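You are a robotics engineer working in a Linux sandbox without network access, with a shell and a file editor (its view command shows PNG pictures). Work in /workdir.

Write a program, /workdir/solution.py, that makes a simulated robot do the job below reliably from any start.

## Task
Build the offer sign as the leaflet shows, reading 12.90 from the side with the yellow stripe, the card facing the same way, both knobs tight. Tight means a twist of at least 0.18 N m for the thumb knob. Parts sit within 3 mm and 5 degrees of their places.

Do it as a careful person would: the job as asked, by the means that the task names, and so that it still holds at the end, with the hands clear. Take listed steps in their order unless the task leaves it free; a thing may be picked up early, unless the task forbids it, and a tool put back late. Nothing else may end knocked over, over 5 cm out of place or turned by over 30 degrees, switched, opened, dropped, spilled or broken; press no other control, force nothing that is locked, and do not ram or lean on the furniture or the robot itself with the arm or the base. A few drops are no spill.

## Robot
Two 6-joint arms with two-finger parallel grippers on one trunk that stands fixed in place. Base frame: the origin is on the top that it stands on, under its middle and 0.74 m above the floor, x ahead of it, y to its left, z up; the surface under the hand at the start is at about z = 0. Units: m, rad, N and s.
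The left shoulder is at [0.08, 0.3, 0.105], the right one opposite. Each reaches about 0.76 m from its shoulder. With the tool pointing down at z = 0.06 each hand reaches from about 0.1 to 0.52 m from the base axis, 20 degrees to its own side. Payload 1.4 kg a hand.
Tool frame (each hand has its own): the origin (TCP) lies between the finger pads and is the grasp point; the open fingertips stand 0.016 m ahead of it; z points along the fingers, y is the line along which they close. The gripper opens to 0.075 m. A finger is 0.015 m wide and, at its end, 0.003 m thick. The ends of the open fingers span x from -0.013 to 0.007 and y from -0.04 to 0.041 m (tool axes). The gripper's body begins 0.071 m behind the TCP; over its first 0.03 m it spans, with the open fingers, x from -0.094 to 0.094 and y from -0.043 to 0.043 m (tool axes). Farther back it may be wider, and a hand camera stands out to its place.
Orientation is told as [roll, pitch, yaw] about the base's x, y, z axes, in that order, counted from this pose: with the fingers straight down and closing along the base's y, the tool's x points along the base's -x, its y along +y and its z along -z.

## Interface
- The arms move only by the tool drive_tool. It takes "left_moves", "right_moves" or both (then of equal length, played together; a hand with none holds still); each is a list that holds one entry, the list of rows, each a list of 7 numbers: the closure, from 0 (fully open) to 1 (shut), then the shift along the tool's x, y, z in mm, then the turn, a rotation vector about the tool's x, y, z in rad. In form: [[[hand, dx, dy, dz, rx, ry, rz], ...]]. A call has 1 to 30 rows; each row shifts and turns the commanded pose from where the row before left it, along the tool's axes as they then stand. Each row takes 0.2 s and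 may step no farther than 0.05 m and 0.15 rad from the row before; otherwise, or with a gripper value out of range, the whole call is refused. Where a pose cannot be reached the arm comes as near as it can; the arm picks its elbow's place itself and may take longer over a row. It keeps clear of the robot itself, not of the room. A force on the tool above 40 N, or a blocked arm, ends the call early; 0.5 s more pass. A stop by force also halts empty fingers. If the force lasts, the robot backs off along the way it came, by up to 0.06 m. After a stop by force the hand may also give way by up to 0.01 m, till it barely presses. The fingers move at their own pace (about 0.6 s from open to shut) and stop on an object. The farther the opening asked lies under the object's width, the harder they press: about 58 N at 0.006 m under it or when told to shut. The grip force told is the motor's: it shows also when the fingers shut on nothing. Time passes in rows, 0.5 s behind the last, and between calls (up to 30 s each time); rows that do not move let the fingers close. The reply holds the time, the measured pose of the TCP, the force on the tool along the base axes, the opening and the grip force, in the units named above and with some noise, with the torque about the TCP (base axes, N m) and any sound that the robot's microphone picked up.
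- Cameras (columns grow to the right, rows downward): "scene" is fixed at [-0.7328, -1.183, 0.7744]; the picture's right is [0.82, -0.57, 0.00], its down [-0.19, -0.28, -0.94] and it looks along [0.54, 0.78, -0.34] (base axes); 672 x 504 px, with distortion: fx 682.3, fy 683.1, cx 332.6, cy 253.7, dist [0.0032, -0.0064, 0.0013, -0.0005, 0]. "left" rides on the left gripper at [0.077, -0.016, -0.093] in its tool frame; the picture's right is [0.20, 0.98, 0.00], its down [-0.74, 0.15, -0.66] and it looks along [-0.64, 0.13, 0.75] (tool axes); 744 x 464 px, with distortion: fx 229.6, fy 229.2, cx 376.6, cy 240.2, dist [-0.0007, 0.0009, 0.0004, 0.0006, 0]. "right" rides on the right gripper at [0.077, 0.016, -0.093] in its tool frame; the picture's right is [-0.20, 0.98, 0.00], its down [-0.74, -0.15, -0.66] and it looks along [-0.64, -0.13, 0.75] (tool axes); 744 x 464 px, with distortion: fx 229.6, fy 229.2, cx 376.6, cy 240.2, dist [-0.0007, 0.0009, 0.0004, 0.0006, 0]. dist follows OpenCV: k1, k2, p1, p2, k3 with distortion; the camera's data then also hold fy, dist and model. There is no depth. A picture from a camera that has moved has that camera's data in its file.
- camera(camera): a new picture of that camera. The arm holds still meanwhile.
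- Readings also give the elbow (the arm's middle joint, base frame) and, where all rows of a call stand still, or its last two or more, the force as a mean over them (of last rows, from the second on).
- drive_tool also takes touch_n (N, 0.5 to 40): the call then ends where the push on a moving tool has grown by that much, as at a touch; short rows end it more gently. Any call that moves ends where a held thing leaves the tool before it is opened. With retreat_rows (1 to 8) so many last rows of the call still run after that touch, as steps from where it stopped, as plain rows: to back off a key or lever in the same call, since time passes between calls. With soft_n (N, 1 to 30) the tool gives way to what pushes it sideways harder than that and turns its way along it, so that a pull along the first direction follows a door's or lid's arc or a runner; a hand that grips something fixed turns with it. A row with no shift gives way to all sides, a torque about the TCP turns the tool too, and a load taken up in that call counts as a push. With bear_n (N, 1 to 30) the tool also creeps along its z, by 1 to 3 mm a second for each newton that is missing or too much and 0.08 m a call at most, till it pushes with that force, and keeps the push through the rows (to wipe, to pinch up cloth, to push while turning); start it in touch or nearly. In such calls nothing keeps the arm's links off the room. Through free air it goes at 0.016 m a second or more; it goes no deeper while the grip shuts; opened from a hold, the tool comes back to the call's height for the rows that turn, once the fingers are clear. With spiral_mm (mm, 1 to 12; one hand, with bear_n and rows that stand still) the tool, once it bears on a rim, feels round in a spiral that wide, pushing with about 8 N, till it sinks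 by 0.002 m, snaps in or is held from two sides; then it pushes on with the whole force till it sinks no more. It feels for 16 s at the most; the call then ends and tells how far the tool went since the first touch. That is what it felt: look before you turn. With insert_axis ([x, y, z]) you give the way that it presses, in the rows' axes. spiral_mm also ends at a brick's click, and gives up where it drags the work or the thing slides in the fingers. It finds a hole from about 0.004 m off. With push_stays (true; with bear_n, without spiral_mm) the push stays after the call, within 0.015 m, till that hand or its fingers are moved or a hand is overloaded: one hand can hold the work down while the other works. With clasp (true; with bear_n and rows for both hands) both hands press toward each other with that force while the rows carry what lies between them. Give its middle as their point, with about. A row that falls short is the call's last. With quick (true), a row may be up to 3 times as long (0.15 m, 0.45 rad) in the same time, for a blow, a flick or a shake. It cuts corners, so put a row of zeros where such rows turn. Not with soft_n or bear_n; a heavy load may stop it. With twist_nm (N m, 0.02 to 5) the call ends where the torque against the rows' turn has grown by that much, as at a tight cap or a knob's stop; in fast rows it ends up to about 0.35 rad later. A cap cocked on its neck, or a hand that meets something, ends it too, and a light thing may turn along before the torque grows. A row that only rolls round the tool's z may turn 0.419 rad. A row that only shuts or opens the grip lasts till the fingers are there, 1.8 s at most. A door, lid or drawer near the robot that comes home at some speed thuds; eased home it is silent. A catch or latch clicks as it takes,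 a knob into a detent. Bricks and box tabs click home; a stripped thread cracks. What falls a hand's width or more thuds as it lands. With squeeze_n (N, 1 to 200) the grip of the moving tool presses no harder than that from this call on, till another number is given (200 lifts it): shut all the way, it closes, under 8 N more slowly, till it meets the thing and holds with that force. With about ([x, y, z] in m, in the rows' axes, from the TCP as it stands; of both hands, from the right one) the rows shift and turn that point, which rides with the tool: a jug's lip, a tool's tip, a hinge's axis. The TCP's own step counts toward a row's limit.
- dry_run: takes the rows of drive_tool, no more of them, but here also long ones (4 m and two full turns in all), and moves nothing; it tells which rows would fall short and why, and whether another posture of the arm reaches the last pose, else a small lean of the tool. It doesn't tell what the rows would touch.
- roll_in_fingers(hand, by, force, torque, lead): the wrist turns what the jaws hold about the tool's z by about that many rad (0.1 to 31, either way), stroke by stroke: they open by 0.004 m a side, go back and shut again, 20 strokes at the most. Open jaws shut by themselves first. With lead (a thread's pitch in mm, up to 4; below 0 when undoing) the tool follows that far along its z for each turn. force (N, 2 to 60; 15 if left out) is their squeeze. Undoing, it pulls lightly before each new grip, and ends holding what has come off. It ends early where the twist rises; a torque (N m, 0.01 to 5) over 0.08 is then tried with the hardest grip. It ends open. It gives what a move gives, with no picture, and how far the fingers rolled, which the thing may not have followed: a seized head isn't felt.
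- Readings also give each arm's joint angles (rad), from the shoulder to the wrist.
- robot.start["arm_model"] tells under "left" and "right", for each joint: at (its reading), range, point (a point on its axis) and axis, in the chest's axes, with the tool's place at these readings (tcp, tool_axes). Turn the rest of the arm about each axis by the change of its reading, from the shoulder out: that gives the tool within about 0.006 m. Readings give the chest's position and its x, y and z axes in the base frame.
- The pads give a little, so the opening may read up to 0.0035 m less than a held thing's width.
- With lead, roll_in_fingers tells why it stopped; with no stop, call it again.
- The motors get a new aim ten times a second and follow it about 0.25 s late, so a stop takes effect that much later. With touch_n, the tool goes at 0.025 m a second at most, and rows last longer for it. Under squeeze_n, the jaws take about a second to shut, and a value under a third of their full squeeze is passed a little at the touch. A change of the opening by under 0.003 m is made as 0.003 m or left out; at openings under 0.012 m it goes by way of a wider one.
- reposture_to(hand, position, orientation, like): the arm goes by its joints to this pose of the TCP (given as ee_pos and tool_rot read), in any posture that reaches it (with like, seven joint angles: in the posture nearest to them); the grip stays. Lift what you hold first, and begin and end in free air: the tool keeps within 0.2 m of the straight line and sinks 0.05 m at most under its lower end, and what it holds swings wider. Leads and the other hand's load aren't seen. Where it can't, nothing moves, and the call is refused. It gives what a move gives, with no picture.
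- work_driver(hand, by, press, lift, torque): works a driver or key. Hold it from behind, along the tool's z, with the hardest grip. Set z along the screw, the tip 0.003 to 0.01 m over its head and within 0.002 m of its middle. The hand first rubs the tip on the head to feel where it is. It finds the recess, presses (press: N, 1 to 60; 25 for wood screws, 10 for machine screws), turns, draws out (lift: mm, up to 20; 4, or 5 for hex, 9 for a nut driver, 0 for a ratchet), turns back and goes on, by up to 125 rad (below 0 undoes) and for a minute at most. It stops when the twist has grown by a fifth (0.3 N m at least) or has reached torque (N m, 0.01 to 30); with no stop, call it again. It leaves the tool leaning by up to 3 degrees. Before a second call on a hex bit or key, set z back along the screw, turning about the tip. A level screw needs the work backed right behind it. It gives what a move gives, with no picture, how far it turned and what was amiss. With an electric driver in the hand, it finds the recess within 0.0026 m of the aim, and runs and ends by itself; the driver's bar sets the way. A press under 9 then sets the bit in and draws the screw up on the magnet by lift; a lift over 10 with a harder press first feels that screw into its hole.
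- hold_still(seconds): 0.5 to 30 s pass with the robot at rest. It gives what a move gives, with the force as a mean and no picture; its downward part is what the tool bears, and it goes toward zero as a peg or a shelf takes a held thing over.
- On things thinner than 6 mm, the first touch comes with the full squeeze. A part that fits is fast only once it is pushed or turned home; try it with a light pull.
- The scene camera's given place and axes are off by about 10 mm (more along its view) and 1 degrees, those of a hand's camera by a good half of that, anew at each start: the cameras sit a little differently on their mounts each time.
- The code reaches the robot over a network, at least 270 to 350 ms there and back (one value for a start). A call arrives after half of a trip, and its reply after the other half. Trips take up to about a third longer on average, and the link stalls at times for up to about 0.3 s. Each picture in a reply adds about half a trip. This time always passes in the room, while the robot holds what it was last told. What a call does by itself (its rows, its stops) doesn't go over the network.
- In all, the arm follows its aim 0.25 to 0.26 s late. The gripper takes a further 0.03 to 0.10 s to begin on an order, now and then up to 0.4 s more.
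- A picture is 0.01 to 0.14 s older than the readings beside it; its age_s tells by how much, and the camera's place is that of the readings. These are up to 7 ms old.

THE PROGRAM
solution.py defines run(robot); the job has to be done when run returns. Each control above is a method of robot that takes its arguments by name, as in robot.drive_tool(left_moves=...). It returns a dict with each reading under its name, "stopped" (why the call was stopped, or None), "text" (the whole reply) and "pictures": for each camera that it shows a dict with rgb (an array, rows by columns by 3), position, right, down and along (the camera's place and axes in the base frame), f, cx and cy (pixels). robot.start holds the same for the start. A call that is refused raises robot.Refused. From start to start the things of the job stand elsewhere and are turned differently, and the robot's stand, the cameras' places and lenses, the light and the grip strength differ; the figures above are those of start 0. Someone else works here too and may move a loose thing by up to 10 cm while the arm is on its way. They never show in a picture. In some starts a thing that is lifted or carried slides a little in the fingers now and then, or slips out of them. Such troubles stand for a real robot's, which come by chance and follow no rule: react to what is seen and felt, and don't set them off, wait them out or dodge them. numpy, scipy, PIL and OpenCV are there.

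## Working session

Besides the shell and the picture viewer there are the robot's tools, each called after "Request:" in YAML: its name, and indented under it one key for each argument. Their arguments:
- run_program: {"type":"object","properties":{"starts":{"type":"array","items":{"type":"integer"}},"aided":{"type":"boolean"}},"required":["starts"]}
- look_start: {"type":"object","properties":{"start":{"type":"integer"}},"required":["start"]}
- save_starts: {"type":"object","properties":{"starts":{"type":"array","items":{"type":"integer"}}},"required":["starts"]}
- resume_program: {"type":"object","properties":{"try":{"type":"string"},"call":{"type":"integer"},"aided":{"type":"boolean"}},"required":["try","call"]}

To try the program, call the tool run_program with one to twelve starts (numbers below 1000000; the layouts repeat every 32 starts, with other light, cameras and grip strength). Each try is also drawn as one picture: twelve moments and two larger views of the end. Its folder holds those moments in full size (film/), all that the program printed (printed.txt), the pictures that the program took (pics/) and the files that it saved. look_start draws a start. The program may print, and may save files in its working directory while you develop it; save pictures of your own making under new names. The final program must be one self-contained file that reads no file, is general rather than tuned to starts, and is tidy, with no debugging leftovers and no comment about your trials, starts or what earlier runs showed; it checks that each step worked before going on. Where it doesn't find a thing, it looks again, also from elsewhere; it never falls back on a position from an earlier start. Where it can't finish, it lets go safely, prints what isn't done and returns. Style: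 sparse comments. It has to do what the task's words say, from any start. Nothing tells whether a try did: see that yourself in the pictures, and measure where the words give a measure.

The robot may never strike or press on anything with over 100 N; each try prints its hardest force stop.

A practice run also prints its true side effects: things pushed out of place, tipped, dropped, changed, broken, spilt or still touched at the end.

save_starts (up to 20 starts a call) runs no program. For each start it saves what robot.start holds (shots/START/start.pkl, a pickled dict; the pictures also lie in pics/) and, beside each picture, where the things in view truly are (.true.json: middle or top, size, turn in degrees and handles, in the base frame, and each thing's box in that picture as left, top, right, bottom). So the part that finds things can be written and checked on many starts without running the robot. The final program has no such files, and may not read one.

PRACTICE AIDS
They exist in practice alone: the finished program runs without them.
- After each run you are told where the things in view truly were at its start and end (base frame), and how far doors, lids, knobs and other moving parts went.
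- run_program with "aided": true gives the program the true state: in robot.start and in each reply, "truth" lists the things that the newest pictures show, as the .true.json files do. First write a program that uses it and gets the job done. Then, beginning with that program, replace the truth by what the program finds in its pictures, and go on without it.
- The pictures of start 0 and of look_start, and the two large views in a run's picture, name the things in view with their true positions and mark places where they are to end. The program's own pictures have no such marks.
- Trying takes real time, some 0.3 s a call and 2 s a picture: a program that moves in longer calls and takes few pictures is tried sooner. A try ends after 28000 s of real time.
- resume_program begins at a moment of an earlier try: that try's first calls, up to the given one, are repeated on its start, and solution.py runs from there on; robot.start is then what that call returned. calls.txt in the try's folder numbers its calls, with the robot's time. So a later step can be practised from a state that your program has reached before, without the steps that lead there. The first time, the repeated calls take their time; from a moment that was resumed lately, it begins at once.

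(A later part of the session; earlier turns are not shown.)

```bash
cd /workdir; ls; wc -l src/*; cat src/h_plan.py
```

```text
data
dev
pics
runs
shots
solution.py
src
start0
tools
view
   129 src/a_geom.py
   187 src/b_arm.py
   158 src/c_shapes.py
   100 src/d_picture.py
   106 src/e_belief.py
   176 src/f_track.py
   248 src/g_sight.py
   199 src/h_plan.py
   151 src/i_drive.py
   249 src/j1_survey.py
   114 src/j2_read.py
   190 src/k_grasp.py
   201 src/m_handle.py
    47 src/n_seats.py
    81 src/p_knobs.py
    55 src/q_rake.py
   171 src/r_job.py
  2562 total
# ---------------------------------------------------------------- keeping clear

# The walls and the neighbouring kit, and what is assumed until the table has been looked over,
# all in the frame of the sign's base.
SURROUNDINGS = [block((-2, 2), (0.48, 1.5), (-0.1, 1)), block((-2, -0.87), (-1, 1), (-0.1, 1)),
                block((0.585, 1.6), (-0.08, 0.5), (-0.1, 0.08)), block((0.75, 1.6), (0.2, 0.5), (-0.1, 0.27))]
UNSEEN = [block((-0.8, 0.8), (-0.12, 0.5), (-0.1, 0.165)), block((-0.3, 0.8), (0.26, 0.5), (-0.1, 0.26))]
SHOULDERS = [block((0.01, 0.11), (y - 0.05, y + 0.05), (0.03, 0.16)) for y in (0.3, -0.3)]
# The robot keeps these balls apart by itself.
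HAND_BULK = np.array([[-0.028, 0, -0.052, 0.09], [0.075, -0.028, -0.12, 0.03]])
ARM_FEET = grid([0.035], [0.3, -0.3], [0.03], [0.1])
LEVERS = np.array([0.4, 0.4, 0.35, 0.22, 0.2, 0.13])
LOW_THINGS = block((-1, 1), (-1, 1), (-0.1, 0.045))
ROOMY = 0.035
PARK = np.array([1.0, -0.45, 1.4, 1.3, 0, 0])


def mirrored(arm, q):
    """A posture of the left arm, as this arm takes it."""
    return q * [arm.side, 1, 1, 1, arm.side, arm.side]


def gaps_to_boxes(centres, radii, boxes):
    """How far each ball stays from all boxes, up to ROOMY."""
    points, radii = centres.reshape(-1, 3), np.broadcast_to(radii, centres.shape[:-1]).ravel()
    order, gaps = np.argsort(points[:, 2] - radii), np.full(len(points), ROOMY)
    points, radii = points[order], radii[order]
    lowest, reach = points[:, 2] - radii - ROOMY, radii.max() + ROOMY
    low, high = points.min(0) - reach, points.max(0) + reach
    for T, half in boxes:
        extent = abs(axes(T)) @ half
        if (pos(T) + extent > low).all() and (pos(T) - extent < high).all():
            n = np.searchsorted(lowest, T[2, 3] + extent[2])
            outside = abs((points[:n] - pos(T)) @ axes(T)) - half
            depth = np.minimum(np.maximum(np.maximum(outside[:, 0], outside[:, 1]), outside[:, 2]), 0)
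            gaps[:n] = np.minimum(gaps[:n], norm(np.maximum(outside, 0)) + depth - radii[:n])
    return gaps[np.argsort(order)].reshape(centres.shape[:-1])


def gaps_to_balls(centres, radii, others, other_radii):
    square = ((centres ** 2).sum(-1)[..., None] + (others ** 2).sum(-1)[..., None, :]
              - 2 * centres @ others.swapaxes(-1, -2))
    return (np.sqrt(np.maximum(square, 0)) - other_radii).min(-1) - radii


def posture_pool(arm):
    """Random postures in which the hand is ahead of the robot and points downward."""
    pool = []
    for q in RNG.uniform([-2, -0.9, 0.5, -1.2, -1.3, -1.95], [2, 1.6, 2.7, 1.47, 1.3, 1.95], (25, 10000, 6)):
        tool = shifted(chain(q)[2], arm.home)
        pool.append(q[(tool[:, 2, 3] > 0.06) & (tool[:, 2, 3] < 0.42) & (tool[:, 2, 2] < -0.2) & (tool[:, 0, 3] > 0)])
    return np.vstack(pool)[:25000]


class Planner(Sight):
    """Works out postures and paths that keep the arms clear of everything known."""

    def __init__(self):
        super().__init__()
        self.base = self.add("base", BASE)
        self.unseen = UNSEEN
        self.pools = {arm: posture_pool(arm) for arm in self.arms}
        self.windows = {}

    def other(self, arm):
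        return self.arms[arm is self.arms[0]]

    def obstacles(self, skip=()):
        if self.base.T is None:
            return list(FIXTURES)
        return self.boxes(skip) + SHOULDERS + [(self.base.T @ T, half) for T, half in SURROUNDINGS + self.unseen]

    def clearance(self, arm, q, gap, boxes, load=None, working=False, alone=False):
        """The narrowest gap for each posture; load is a carried thing's points in the tool's frame.

        At work the fingers' gaps count for more than they are. Alone, the other arm is taken to be parked.
        """
        if not len(q):
            return np.zeros(0)
        if len(q) > 400:
            gap = np.broadcast_to(gap, len(q))
            return np.concatenate([self.clearance(arm, q[k], gap[k], boxes, load, working, alone)
                                   for k in np.array_split(np.arange(len(q)), len(q) // 300 + 1)])
        centres, radii = arm.balls(q, gap)
        fingers = 2 * len(FINGER)
        radii = radii + np.r_[np.zeros(fingers + len(PALM)), np.full(LIMB_BALLS, 0.006)]
        upper, upper_radii = centres[:, -LIMB_BALLS:][:, :4], radii[-LIMB_BALLS:][:4]
        hand = np.arange(len(radii) - LIMB_BALLS)
        if load is not None:
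            centres = np.concatenate([apply(arm.tool(q), load), centres], 1)
            radii, hand = np.r_[np.zeros(len(load)), radii], np.arange(len(hand) + len(load))
        rest = np.r_[hand, len(hand) + np.arange(2, LIMB_BALLS)]
        around, below = gaps_to_boxes(centres[:, rest], radii[rest], boxes), centres[:, rest, 2] - radii[rest]
        if working:
            around[:, :fingers] *= 2.2
            below[:, :fingers] *= 6
        gaps = np.minimum(np.minimum(around, below).min(1),
                          gaps_to_balls(centres[:, hand[::3]], radii[hand[::3]], upper, upper_radii).min(1))
        bulk = apply(arm.tool(q), HAND_BULK[:, :3] * [1, arm.side, 1])
        gaps = np.minimum(gaps, gaps_to_balls(bulk, HAND_BULK[:, 3], ARM_FEET[:, :3], ARM_FEET[:, 3]).min(1))
        other = self.other(arm)
        balls, sizes = other.balls(mirrored(other, PARK) if alone else other.q, other.gap)
        near = ((centres > balls.min(0) - 0.14) & (centres < balls.max(0) + 0.14)).all(-1).any(1)
        if near.any():
            kept = np.r_[0:fingers:4, fingers:len(sizes)]
            balls, sizes = balls[kept], sizes[kept]
            if other.held and not alone:
                carried = apply(other.tool(), self.load_of(other))[::2]
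                balls, sizes = np.vstack([balls, carried]), np.r_[sizes, np.zeros(len(carried))]
            gaps[near] = np.minimum(gaps[near], gaps_to_balls(centres[near], radii, balls, sizes).min(1) - 0.015)
        return gaps

    def load_of(self, arm):
        return apply(arm.held.T, arm.held.shape.rim) if arm.held else None

    def route(self, arm, goal):
        """Corners of a joint path from the arm's posture to goal, found by growing a tree from either end."""
        boxes, load, ends = self.obstacles([arm.held]), self.load_of(arm), np.array([arm.goal, goal])
        levers = LEVERS + (0 if load is None else norm(load).max() / 2)
        clear = partial(self.clearance, arm, gap=max(arm.gap, FULL_GAP * (1 - arm.closure)), boxes=boxes, load=load)
        if not within_limits(goal, 0):
            raise Trouble(f"out of the {arm.name} arm's reach")
        if clear(ends, boxes=[LOW_THINGS]).min() > 0.014:
            boxes.append(LOW_THINGS)
        room = clear(ends)

        def lengths(a, b):
            return norm((a[:, None] - b) * levers)

        def free_share(a, b):
            counts = (norm((b - a) * levers) / 0.012).astype(int) + 2
            which = np.repeat(np.arange(len(b)), counts)
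            t = np.concatenate([np.arange(1, count + 1) / count for count in counts])
            q = b[which] + (1 - t[:, None]) * (a - b)[which]
            blocked = clear(q) < np.minimum((room + 0.15 * lengths(q, ends)).min(1) - 0.002, margin)
            shares = np.ones(len(b))
            np.minimum.at(shares, which[blocked], (t - 1 / counts[which])[blocked])
            return shares

        def straightened(path):
            path, corners = np.array(path), []
            while len(path) > 1:
                path = path[1 + max(np.flatnonzero(free_share(path[0], path[1:]) == 1), default=0):]
                corners.append(path[0])
            return corners

        trees = [[[end]] for end in ends]
        for attempt in range(200):
            margin, side = np.interp(attempt, [8, 70], [0.028, 0.012]), attempt % 2
            nodes, others = (np.array([path[-1] for path in trees[k]]) for k in (side, 1 - side))
            gaps = lengths(nodes[-30:], others)
            k = gaps.min(1).argsort()[:6]
            pairs = np.c_[k + len(nodes) - len(gaps), gaps.argmin(1)[k]]
            for a, b in pairs[free_share(nodes[pairs[:, 0]], others[pairs[:, 1]]) == 1][:1]:
                return straightened((trees[side][a] + trees[1 - side][b][::-1])[::1 - 2 * side])
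            origins = nodes[RNG.integers(len(nodes), size=24)]
            tools, steps = arm.tool(origins[:8]), RNG.uniform(0, 0.08, (2, 8, 1))
            targets = np.vstack([arm.solve(shifted(tools, steps[0] * EZ - steps[1] * tools[:, :3, 2])),
                                 origins[8:] + 0.35 * RNG.normal(size=(16, 6)), RNG.choice(self.pools[arm], 6),
                                 mirrored(arm, PARK)])
            targets = targets[within_limits(targets)]
            gaps = lengths(targets, nodes)
            parents = gaps.argmin(1)
            steps = (targets - nodes[parents]) * np.minimum(0.15 / (gaps.min(1) + 1e-6), 1)[:, None]
            shares = free_share(nodes[parents], nodes[parents] + steps)
            trees[side] += [trees[side][k] + [nodes[k] + share * step]
                            for k, share, step in zip(parents, shares, steps) if share > 0.3]
        raise Trouble(f"no free way for the {arm.name} arm")

    def viewpoint(self, arm, points, merit, skip=(), taboo=()):
        """The posture from which the arm's camera sees points best, and its worth; taboo are further boxes.

        merit turns what shows (postures by points) and the rays from the points to the camera into a worth.
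        """
        pool, picture = RNG.permutation(self.pools[arm])[:2500000 // len(points)], self.windows[arm]

        def view(q):
            cameras = arm.tool(q) @ arm.lens()
            shown = picture.lookup(picture.window, picture.pixels(apply(inv(cameras), points)))
            return shown, pos(cameras)[:, None] - points, q

        def worth(shown, rays, q):
            return merit(shown, rays, q) - 0.06 * norm((q - arm.goal) * LEVERS)

        pool = pool[np.argsort(-np.concatenate([worth(*view(q)) for q in np.array_split(pool, 16)]))]
        boxes, load, free = self.obstacles([arm.held]) + list(taboo), self.load_of(arm), []
        for q in np.array_split(pool[:3000], 15):
            if len(free) < 60:
                free += list(q[self.clearance(arm, q, FULL_GAP, boxes, load) > 0.03])
        if not free:
            return arm.goal, -np.inf
        shown, rays, q = view(np.array(free[:80]))
        boxes, other = self.boxes([*skip, arm.held]), self.other(arm)
        own, sizes = arm.balls(q, FULL_GAP)
        for row, eye, centres in zip(shown, rays[:, 0] + points[0], own):
            balls = np.vstack([np.c_[centres, sizes][-LIMB_BALLS:], np.column_stack(other.balls(other.q, other.gap))])
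            row *= ~(behind(eye, points, boxes, 0.001) | behind_balls(eye, points, balls))
        worths = worth(shown, rays, q)
        return q[worths.argmax()], worths.max()
```

```bash
cd /workdir; cat src/a_geom.py src/b_arm.py src/c_shapes.py
```

```text
"""Build the offer sign: posts, tile rail, 12.90, card rail, card, top rail and two knobs."""
import copy
import itertools
from collections import namedtuple
from contextlib import suppress
from functools import cache, cached_property, partial

import cv2
import numpy as np
from scipy.linalg import block_diag
from scipy.optimize import linear_sum_assignment
from scipy.spatial.transform import Rotation

EX, EY, EZ = np.eye(3)
MM = 0.001
RNG = np.random.default_rng(0)


class Failure(Exception):
    """The job can't be finished."""


class OutOfReach(Failure):
    """A thing can neither be grasped nor drawn nearer."""


class Trouble(Failure):
    """A step did not work out; the job looks again and tries anew."""


class Astray(Trouble):
    """A thing is not where it was taken to be."""

    def __init__(self, thing):
        super().__init__(f"the {thing.name} is not where it was")
        self.thing = thing


# ---------------------------------------------------------------- geometry

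def rot(axis, angle):
    c, s = np.cos(angle), np.sin(angle)
    i, j = (axis + 1) % 3, (axis + 2) % 3
    R = np.zeros(np.shape(angle) + (3, 3))
    R[..., axis, axis] = 1
    R[..., i, i] = R[..., j, j] = c
    R[..., j, i], R[..., i, j] = s, -s
    return R


def exp_rot(v):
    v = np.array(v, float)
    return Rotation.from_rotvec(v.reshape(-1, 3)).as_matrix().reshape(v.shape + (3,))


def log_rot(R):
    return Rotation.from_matrix(R.reshape(-1, 3, 3).copy()).as_rotvec().reshape(R.shape[:-1])


def frame(p=(0, 0, 0), R=np.eye(3)):
    T = np.zeros(np.broadcast_shapes(np.shape(p)[:-1], R.shape[:-2]) + (4, 4))
    T[..., :3, :3], T[..., :3, 3], T[..., 3, 3] = R, p, 1
    return T


def pos(T):
    return T[..., :3, 3]


def axes(T):
    return T[..., :3, :3]


def turned(R, v):
    return (R @ np.asarray(v, float)[..., None])[..., 0]


def inv(T):
    back = axes(T).swapaxes(-1, -2)
    return frame(-turned(back, pos(T)), back)


def apply(T, points):
    points = np.asarray(points, float)
    if points.ndim == 1:
        return turned(axes(T), points) + pos(T)
    return points @ axes(T).swapaxes(-1, -2) + pos(T)[..., None, :]


def shifted(T, d):
    return frame(pos(T) + d, axes(T))


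def nudged(T, d):
    """T shifted by d[:3] and turned about its own origin by d[3:], both in the outer axes."""
    return frame(pos(T) + d[..., :3], exp_rot(d[..., 3:]) @ axes(T))


def between(A, B):
    return np.concatenate([pos(B) - pos(A), log_rot(axes(B) @ axes(A).swapaxes(-1, -2))], -1)


def twists(R, centre):
    """Columns: how a shift along, and a turn about, the axes R at centre move the origin."""
    return np.block([[R, np.cross(centre, R.T).T], [np.zeros((3, 3)), R]])


def yaw_of(T):
    return np.arctan2(T[..., 1, 0], T[..., 0, 0])


def wrap(a, period=2 * np.pi):
    return (a + period / 2) % period - period / 2


def norm(v):
    return np.sqrt(np.einsum("...i,...i", v, v))


def unit(v):
    return v / np.maximum(norm(v), 1e-12)[..., None]


def grid(*values):
    return np.array(list(itertools.product(*values)), float)


def ramp(x, zero, one):
    return np.clip((x - zero) / (one - zero), 0, 1)
# ---------------------------------------------------------------- the arms

DOWN = np.diag([-1.0, 1.0, -1.0])
LOW = np.array([-2.58, -1.535, 0.035, -1.535, -1.535, -2.059])
HIGH = np.array([2.58, 2.059, 3.054, 1.535, 1.535, 2.059])
UPPER_ARM, FOREARM, WRIST_DROP = 0.264, np.array([0.245, 0, 0.06]), 0.074
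ELBOW_BEND = np.arctan2(FOREARM[2], FOREARM[0])
WRIST_TO_TCP = np.array([0.044, 0, 0.1663])
STIFFNESS = np.array([80.0, 80, 80, 10, 10, 10])
FRICTION_LAG = np.array([7, 15, 14, 14, 12, 11]) * 1e-3
FULL_GAP = 0.075

# Rows of an arm's calibration: per joint an offset, a drift, sag under weight, play against the
# travel, play under weight and a gain; then the mount's and the camera's six small errors.
OFFSET, DRIFT, SAG, PLAY, SLACK, GAIN, MOUNT, LENS = range(8)
CAL_MEAN, CAL_SPREAD = np.zeros((2, 8, 6))
CAL_MEAN[SAG] = np.array([0, 0.8, 1.4, 4, 1, 0]) * 1e-3
CAL_MEAN[PLAY] = np.array([-3, -1, -0.4, -0.8, -1.5, -1.7]) * 1e-3
CAL_MEAN[MOUNT, 4] = -0.013
CAL_SPREAD[:] = np.array([[10, 12, 12, 45, 28, 45], [1, 2, 1.2, 1.5, 2.5, 2.5], [0, 0.7, 1.2, 3, 3, 3],
                          [1.5, 1, 1, 1.2, 2.5, 2], [0, 1.5, 0.5, 2, 2, 2], [3, 3, 2, 2, 4, 2],
                          [12, 6, 4, 10, 10, 8], [5, 5, 5, 7, 7, 7]]) * 1e-3


def chain(q):
    """Joint points, joint axes and the tool's frame, counted from the shoulder."""
    q = np.moveaxis(q, -1, 0)
    swing = rot(2, q[0])
    wrist = swing @ rot(1, q[1] + q[2] + q[3] - np.pi)
    hand = wrist @ rot(0, q[4])
    R = hand @ rot(2, q[5]) @ DOWN
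    shoulder = 0.02 * swing[..., 0]
    elbow = shoulder + UPPER_ARM * (swing @ rot(1, q[1]))[..., 2]
    knuckle = elbow + swing @ rot(1, q[1] + q[2] - np.pi / 2) @ FOREARM
    centre = knuckle - WRIST_DROP * wrist[..., 2]
    points = np.stack([0 * shoulder, shoulder, elbow, knuckle, centre, centre], -2)
    pitch = swing[..., 1]
    spindles = np.stack([swing[..., 2], pitch, pitch, pitch, wrist[..., 0], hand[..., 2]], -2)
    return points, spindles, frame(centre + R @ WRIST_TO_TCP, R)


def joint_angles(T):
    """Inverse of chain; NaN where the pose is out of reach."""
    centre = pos(T) - axes(T) @ WRIST_TO_TCP
    swing = np.arctan2(centre[..., 1], centre[..., 0])
    M = rot(2, -swing) @ axes(T) @ DOWN
    pitch = np.arctan2(M[..., 0, 2], M[..., 2, 2])
    r = norm(centre[..., :2]) - 0.02 + WRIST_DROP * np.sin(pitch)
    z = centre[..., 2] + WRIST_DROP * np.cos(pitch)
    fore = norm(FOREARM)
    c = (r * r + z * z - UPPER_ARM ** 2 - fore ** 2) / (2 * UPPER_ARM * fore)
    bend = np.arccos(np.where((abs(c) < 1) & (norm(centre[..., :2]) > 0.05), c, np.nan))
    lean = np.arctan2(r, z) - np.arctan2(fore * np.sin(bend), UPPER_ARM + fore * np.cos(bend))
    elbow = bend + ELBOW_BEND
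    return np.stack([swing, lean, elbow, pitch + np.pi - lean - elbow,
                     -np.arcsin(np.clip(M[..., 1, 2], -1, 1)),
                     np.arctan2(M[..., 1, 0], M[..., 1, 1])], -1)


def within_limits(q, margin=0.05):
    return ((q > LOW + margin) & (q < HIGH - margin)).all(-1) & (q[..., 2] > ELBOW_BEND + 0.2)


def weight_torque(q):
    points, spindles, tool = chain(q)
    centres = np.concatenate([(points[..., 1:5, :] + points[..., 2:, :]) / 2,
                              apply(tool, [[-0.04, 0, -0.095]])], -2)
    weights = -9.81 * np.array([1.47, 0.98, 0.47, 0.35, 0.6])
    borne = np.triu(np.ones((6, 6)))[:, 1:] * weights
    levers = borne @ centres - borne.sum(1)[:, None] * points
    return (np.cross(levers, EZ) * spindles).sum(-1)


def finger_thickness(z):
    return np.interp(z, [-0.053, -0.012, 0.016], [0.0245, 0.0072, 0.0023])


def finger_back(z):
    return np.interp(z, [-0.065, -0.042, 0.016], [-0.09, -0.053, -0.006])


def finger_balls():
    balls = []
    for z in np.array([14.5, 9, 3, -4, -12, -21, -31, -43, -57]) * MM:
        r = finger_thickness(z) / 2
        back, front = finger_back(z) + r, 0.007 - r
        count = int((front - back) / max(1.8 * r, 0.007)) + 2
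        balls += [(x, r, z, r) for x in np.linspace(back, front, count)]
    return np.array(balls)


FINGER, LIMB_BALLS = finger_balls(), 13
PALM = np.vstack([grid(np.linspace(-0.085, -0.003, 6), [-0.034, -0.016, 0, 0.016, 0.034], [-0.079], [0.0105]),
                  grid([-0.022, -0.011, 0], [-0.018, -0.006, 0.006, 0.018], [-0.07], [0.008]),
                  grid([-0.044], [0], [-0.105, -0.13, -0.16, -0.19], [0.033]),
                  [(x, -0.003 - 0.17 * x, -0.111, 0.007) for x in np.arange(0, 0.07, 0.011)],
                  [(0.088, -0.019, -0.106, 0.017)]])


def pose_told(reply, name):
    turn = Rotation.from_euler("xyz", reply[name + "_tool_rot"]).as_matrix()
    return frame(reply[name + "_ee_pos"], turn @ DOWN)


def camera_told(shot):
    return frame(shot["position"], exp_rot(log_rot(np.array([shot["right"], shot["down"], shot["along"]]).T)))


class Arm:
    """An arm's state as read, and its true shape as far as the pictures have told it."""

    def __init__(self, name, index):
        self.name, self.side = name, 1 if name == "left" else -1
        self.home = np.array([0.06, 0.3 * self.side, 0.105])
        self.cal, self.slots = CAL_MEAN.copy(), index + np.arange(CAL_MEAN.size).reshape(8, 6)
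        self.q = self.aim = self.goal = None
        self.way, self.lean, self.seen_at, self.bias = np.zeros((4, 6))
        self.lag = FRICTION_LAG.copy()
        self.gap, self.closure, self.held, self.held_gap = FULL_GAP, 0.0, None, 0.0

    def has_lost(self):
        return self.held is not None and self.gap < 0.45 * self.held_gap

    def read(self, reply):
        q = np.array(reply[self.name + "_joint angles"])[[0, 1, 3, 4, 5, 6]]
        self.q = (q - [0, 0, 0, 0, np.pi / 2, 0]) * [-self.side, 1, 1, 1, self.side, self.side]
        self.gap = reply[self.name + "_finger_gap"]
        self.read_pose(pose_told(reply, self.name))

    def read_pose(self, T):
        """A told pose has finer steps than the told joint angles."""
        q = joint_angles(shifted(T, -self.home))
        if abs(q - self.q).max() < 0.1:
            self.q = q

    def terms(self, q, way):
        torque, one = weight_torque(q), np.ones_like(q)
        return np.stack([one, one, torque, way * one, np.tanh(torque / 0.03),
                         q - [0, 0.5, 1.3, 1, 0, 0]], -2)

    def error(self, q, way):
        return (self.terms(q, way) * self.cal[:MOUNT]).sum(-2)

    def mount(self):
        return nudged(frame(self.home), self.cal[MOUNT])

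    def lens(self):
        s = self.side
        R = np.array([[0.2028 * s, 0.9792, 0], [-0.7388, 0.153 * s, -0.6563],
                      [-0.6427, 0.1331 * s, 0.7545]]).T
        return nudged(frame([0.0775, -0.0168 * s, -0.0938], exp_rot(log_rot(R))), self.cal[LENS])

    def links(self, q=None, way=0):
        if q is None:
            q, way = self.q, self.way
        points, spindles, tool = chain(q + self.error(q, way))
        mount = self.mount()
        return apply(mount, points), spindles @ axes(mount).T, mount @ tool

    def tool(self, q=None, way=0):
        return self.links(q, way)[2]

    def solve(self, T, way=0):
        """The readings at which the tool truly stands at T."""
        q = joint_angles(inv(self.mount()) @ T)
        return q - self.error(q - self.cal[OFFSET], way)

    def jacobian(self, q, way=0):
        points, spindles, _ = self.links(q, way)
        return np.vstack([np.cross(points, spindles).T, spindles.T])

    def balls(self, q, gap):
        """Centres and radii of balls that fill the arm, the fingers first."""
        points, spindles, tool = self.links(q)
        hand = np.vstack([FINGER, FINGER * [1, -1, 1, 1], PALM * [1, self.side, 1, 1]])
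        spread = np.repeat([EY / 2, -EY / 2, 0 * EY], [len(FINGER), len(FINGER), len(PALM)], 0)
        shoulder, elbow, knuckle, centre = np.moveaxis(points[..., 1:5, :], -2, 0)
        bow = unit(np.cross(knuckle - elbow, spindles[..., 2, :]))
        motor = spindles[..., 4, :]
        limbs = [(shoulder + t * (elbow - shoulder), 0.048) for t in (0.4, 0.6, 0.8, 1)]
        limbs += [(elbow + t * (knuckle - elbow) + 0.045 * (1 - t) * bow, 0.04)
                  for t in (0.2, 0.36, 0.52, 0.68, 0.84)]
        limbs += [(knuckle, 0.048), (centre + 0.045 * motor, 0.036), (centre + 0.08 * motor, 0.039),
                  ((knuckle + centre) / 2 + 0.04 * motor, 0.036)]
        centres = np.concatenate([apply(tool, hand[:, :3] + np.multiply.outer(gap, spread)),
                                  np.stack([c for c, _ in limbs], -2)], -2)
        return centres, np.r_[hand[:, 3], [r for _, r in limbs]]
# ---------------------------------------------------------------- the parts' shapes

DARK, WHITE, RED, YELLOW, GREEN, WOOD, METAL = range(7)
QUARTER = np.pi / 2
UPRIGHT = np.eye(3)[None]
SPOKES, FACETS = rot(2, (np.arange(24) + [[0], [0.5]]) * np.pi / 12)[..., 0]


class Shape:
    """Edges to be found in pictures, boxes to keep clear of, and a coloured skin.

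    It is given in mm with z from the foot, and kept in m about its middle. x runs along
    the part, and its printed side faces -y.
    """

    def __init__(self, size, colour):
        self.size, self.colour = np.array(size) * MM, colour
        self.edges, self.boxes = np.zeros((0, 13)), np.zeros((0, 6))
        self.skin, self.halo = np.zeros((0, 7)), np.zeros((0, 10))
        self.badge = None

    def point(self, p):
        return np.asarray(p, float) * MM - self.size[2] / 2 * EZ

    def edge(self, a, b, face, other, outline_only=False):
        self.edges = np.vstack([self.edges, np.r_[self.point(a), self.point(b), face, other, outline_only]])

    def box(self, size, at=(0, 0, 0), edges=True, foot=True, painted=True, solid=True):
        half = np.array(size) / 2
        middle = at + half[2] * EZ
        if solid:
            self.boxes = np.vstack([self.boxes, np.r_[self.point(middle), half * MM]])
        for i, j, k in ((0, 1, 2), (1, 2, 0), (2, 0, 1)):
            u, v, w = np.eye(3)[[i, j, k]]
            for a, b in grid([-1, 1], [-1, 1]):
                centre = middle + a * half[i] * u + b * half[j] * v
                if edges and (foot or centre[2] > at[2]):
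                    self.edge(centre - half[k] * w, centre + half[k] * w, a * u, b * v)
                for t in spaced(size[k], 30, 2) if painted else ():
                    p = self.point(centre + 5 * (a * u + b * v) + t * w)
                    self.halo = np.vstack([self.halo, np.r_[p, a * u, b * v, min(size[k] / 2, 30)]])
            for a in (-1, 1) if painted else ():
                face = self.spots(middle + a * half[k] * w, size[i] * u, size[j] * v, a * w)
                self.skin = np.vstack([self.skin, face])
        return self

    def spots(self, middle, u, v, face):
        steps = grid(*(np.linspace(-1, 1, max(round(n / 24), 1 + (n > 10) + (n > 26))) * (n > 10) * (n / 2 - 3.5)
                       for n in (norm(u), norm(v))))
        area = norm(u) * norm(v) / len(steps)
        return np.array([np.r_[self.point(middle + a * unit(u) + b * unit(v)), face, area] for a, b in steps])

    def loop(self, corners, face):
        for a, b in zip(corners, np.roll(corners, -1, 0)):
            self.edge(a, b, face, face)
        return self

    def patch(self, middle, size, face=EZ, colour=None):
        u, v = size[0] * EX, size[1] * np.cross(face, EX)
        if colour is not None:
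            kept = (self.skin[:, 3:6] @ face < 0.5) | (
                abs((self.skin[:, :3] - self.point(middle)) @ unit(np.array([u, v])).T)
                > (np.array(size) / 2 + 2) * MM).any(1)
            self.skin = self.skin[kept]
            self.badge = colour, self.spots(middle, u, v, face)
        return self.loop([middle + (a * u + b * v) / 2 for a, b in ((-1, -1), (1, -1), (1, 1), (-1, 1))], face)

    def rod(self, radius, foot, top):
        for spoke, before, after in zip(SPOKES, np.roll(FACETS, 1, 0), FACETS):
            self.edge(radius * spoke + foot * EZ, radius * spoke + top * EZ, before, after, outline_only=True)
        return self

    def ring(self, radius, z, face):
        for a, b, facet in zip(SPOKES, np.roll(SPOKES, -1, 0), FACETS):
            self.edge(radius * a + z * EZ, radius * b + z * EZ, facet, face)
        return self

    @cached_property
    def rim(self):
        """Points all over the shape's edges, to test it against obstacles while it is carried."""
        return np.vstack([box[:3] + grid(*(np.linspace(-h, h, int(h / 0.011) + 2) for h in box[3:]))
                          for box in self.boxes])

    @cached_property
    def weight(self):
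        return 9.81 * (2400 if self.colour == METAL else 850) * 8 * self.boxes[:, 3:].prod(1).sum()

    def resting(self, turns):
        """The shape's poses on the table, turned as given."""
        return frame(-(turns[..., 2, :] @ self.edges[:, :3].T).min(-1, keepdims=True) * EZ, turns)


def spaced(length, step, least):
    count = max(round(length / step), least)
    return ((np.arange(count) + 0.5) / count - 0.5) * length


def rail(height, colour):
    return Shape((236, 24, height), colour).box((236, 24, height))


SPAN = 100
BASE = Shape((260, 96, 36), DARK).box((260, 96, 12)).patch((0, -35, 15), (121, 17), EZ, YELLOW)
TILE_RAIL = rail(14, RED).patch((0, 0, 14), (160, 15))
CARD_RAIL = rail(20, WHITE).patch((0, 0, 20), (171, 4.6)).patch((0, 0, 0), (160, 15), -EZ)
TOP_RAIL = rail(12, DARK).patch((0, 0, 0), (171, 4.6), -EZ)
for end in (-SPAN, SPAN):
    BASE.box((26, 26, 24), (end, 0, 12), foot=False, painted=False).patch((end, 0, 36), (12.8, 12.8))
    TILE_RAIL.patch((end, 0, 14), (12.7, 12.7)).patch((end, 0, 0), (12.7, 12.7), -EZ)
    CARD_RAIL.patch((end, 0, 20), (12.8, 12.8)).patch((end, 0, 0), (12.8, 12.8), -EZ)
    TOP_RAIL.loop(3.75 * rot(2, np.arange(8) * np.pi / 4)[..., 0] + (end, 0, 12), EZ)
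POST = (Shape((20, 20, 170), METAL).box((12, 12, 148)).box((20, 20, 4), (0, 0, 22), painted=False)
        .rod(3, 148, 170).ring(3, 170, EZ).box((5, 5, 22), (0, 0, 148), edges=False, painted=False))
HOLDER = Shape((200, 80, 24), WOOD).box((200, 80, 24))
CARD = Shape((170, 4, 62), WHITE).box((170, 4, 62)).patch((-55, -2, 30.5), (50, 49), -EY, GREEN)
KNOB = (Shape((28, 28, 20), DARK).box((23, 23, 14), (0, 0, 6), edges=False, solid=False)
        .ring(12.5, 20, EZ).rod(13.8, 6.5, 18).ring(13.5, 6, -EZ).rod(7.5, 0, 6).ring(7.2, 0, -EZ))
for size, z in (((18, 18, 13), 6.5), ((25, 9, 13), 6.5), ((9, 25, 13), 6.5), ((10, 10, 6.5), 0)):
    KNOB.box(size, (0, 0, z), edges=False, painted=False)
TILE_WIDTHS = {"1": 31, "2": 35, ".": 17, "9": 36, "0": 37, "3": 34, "6": 36}
TILES = {mark: Shape((width, 14, 50), YELLOW).box((width, 14, 50)) for mark, width in TILE_WIDTHS.items()}
LEAFLET = (Shape((420, 2, 297), WHITE).box((420, 2, 297)).patch((100.5, -1, 47), (181, 65), -EY, DARK)
           .box((420, 70, 200), (0, 36, 0), edges=False, painted=False))
LEAFLET_LEAN = rot(0, -0.47)
HALF_TURNS = np.array([np.eye(3), rot(0, np.pi), rot(1, np.pi), rot(2, np.pi)])


def rests_of(shape):
    """The turns in which a shape may be found on the table, but for its yaw and for half turns."""
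    if shape is POST:
        return rot(1, np.array([QUARTER]))
    if shape is CARD:
        return rot(0, np.array([-QUARTER]))
    if shape is KNOB:
        return rot(0, np.array([0, 0.75, QUARTER, np.pi]))
    if shape in TILES.values():
        return np.array([np.eye(3), rot(0, -QUARTER), rot(1, QUARTER)])
    return UPRIGHT if shape is HOLDER else rot(0, np.array([0, QUARTER]))


def stances_of(shape):
    """The turns in which a shape may be set down: the usual ones, and all."""
    turns = rests_of(shape)[:, None] @ HALF_TURNS
    return turns[0, turns[0, :, 2, 2] > -0.5], turns[abs(turns[..., 2, :]).max(-1) > 0.99]


def open_fingers(side):
    """The edges of the open fingers that stand out against the room in the hand's own camera."""
    shape, toward_lens = Shape((0, 0, 0), METAL), unit(np.array([0.7, 0, -0.7]))
    lines = [(k, a, b) for k in (-1, 1) for a, b in (((7, 2.85, 15), (7, 7.63, -12)),
                                                     ((7, 7.63, -12), (7, 23, -48.7)),
                                                     ((-7.1, 0, 14.2), (-54.1, 2.36, -41.6)))]
    lines += [(1, (6, 0, 15.7), (-6, 0, 14.3)), (-1, (4, 24.4, -62.6), (-27, 24.4, -62.6)),
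              (1, (4, 26, -68.8), (-18, 26, -68.8))]
    for k, *ends in lines:
        a, b = (np.array(ends) + [0, 37.45, 0]) * [1, k * side, 1]
        shape.edge(a, b, toward_lens, toward_lens)
    return shape
```

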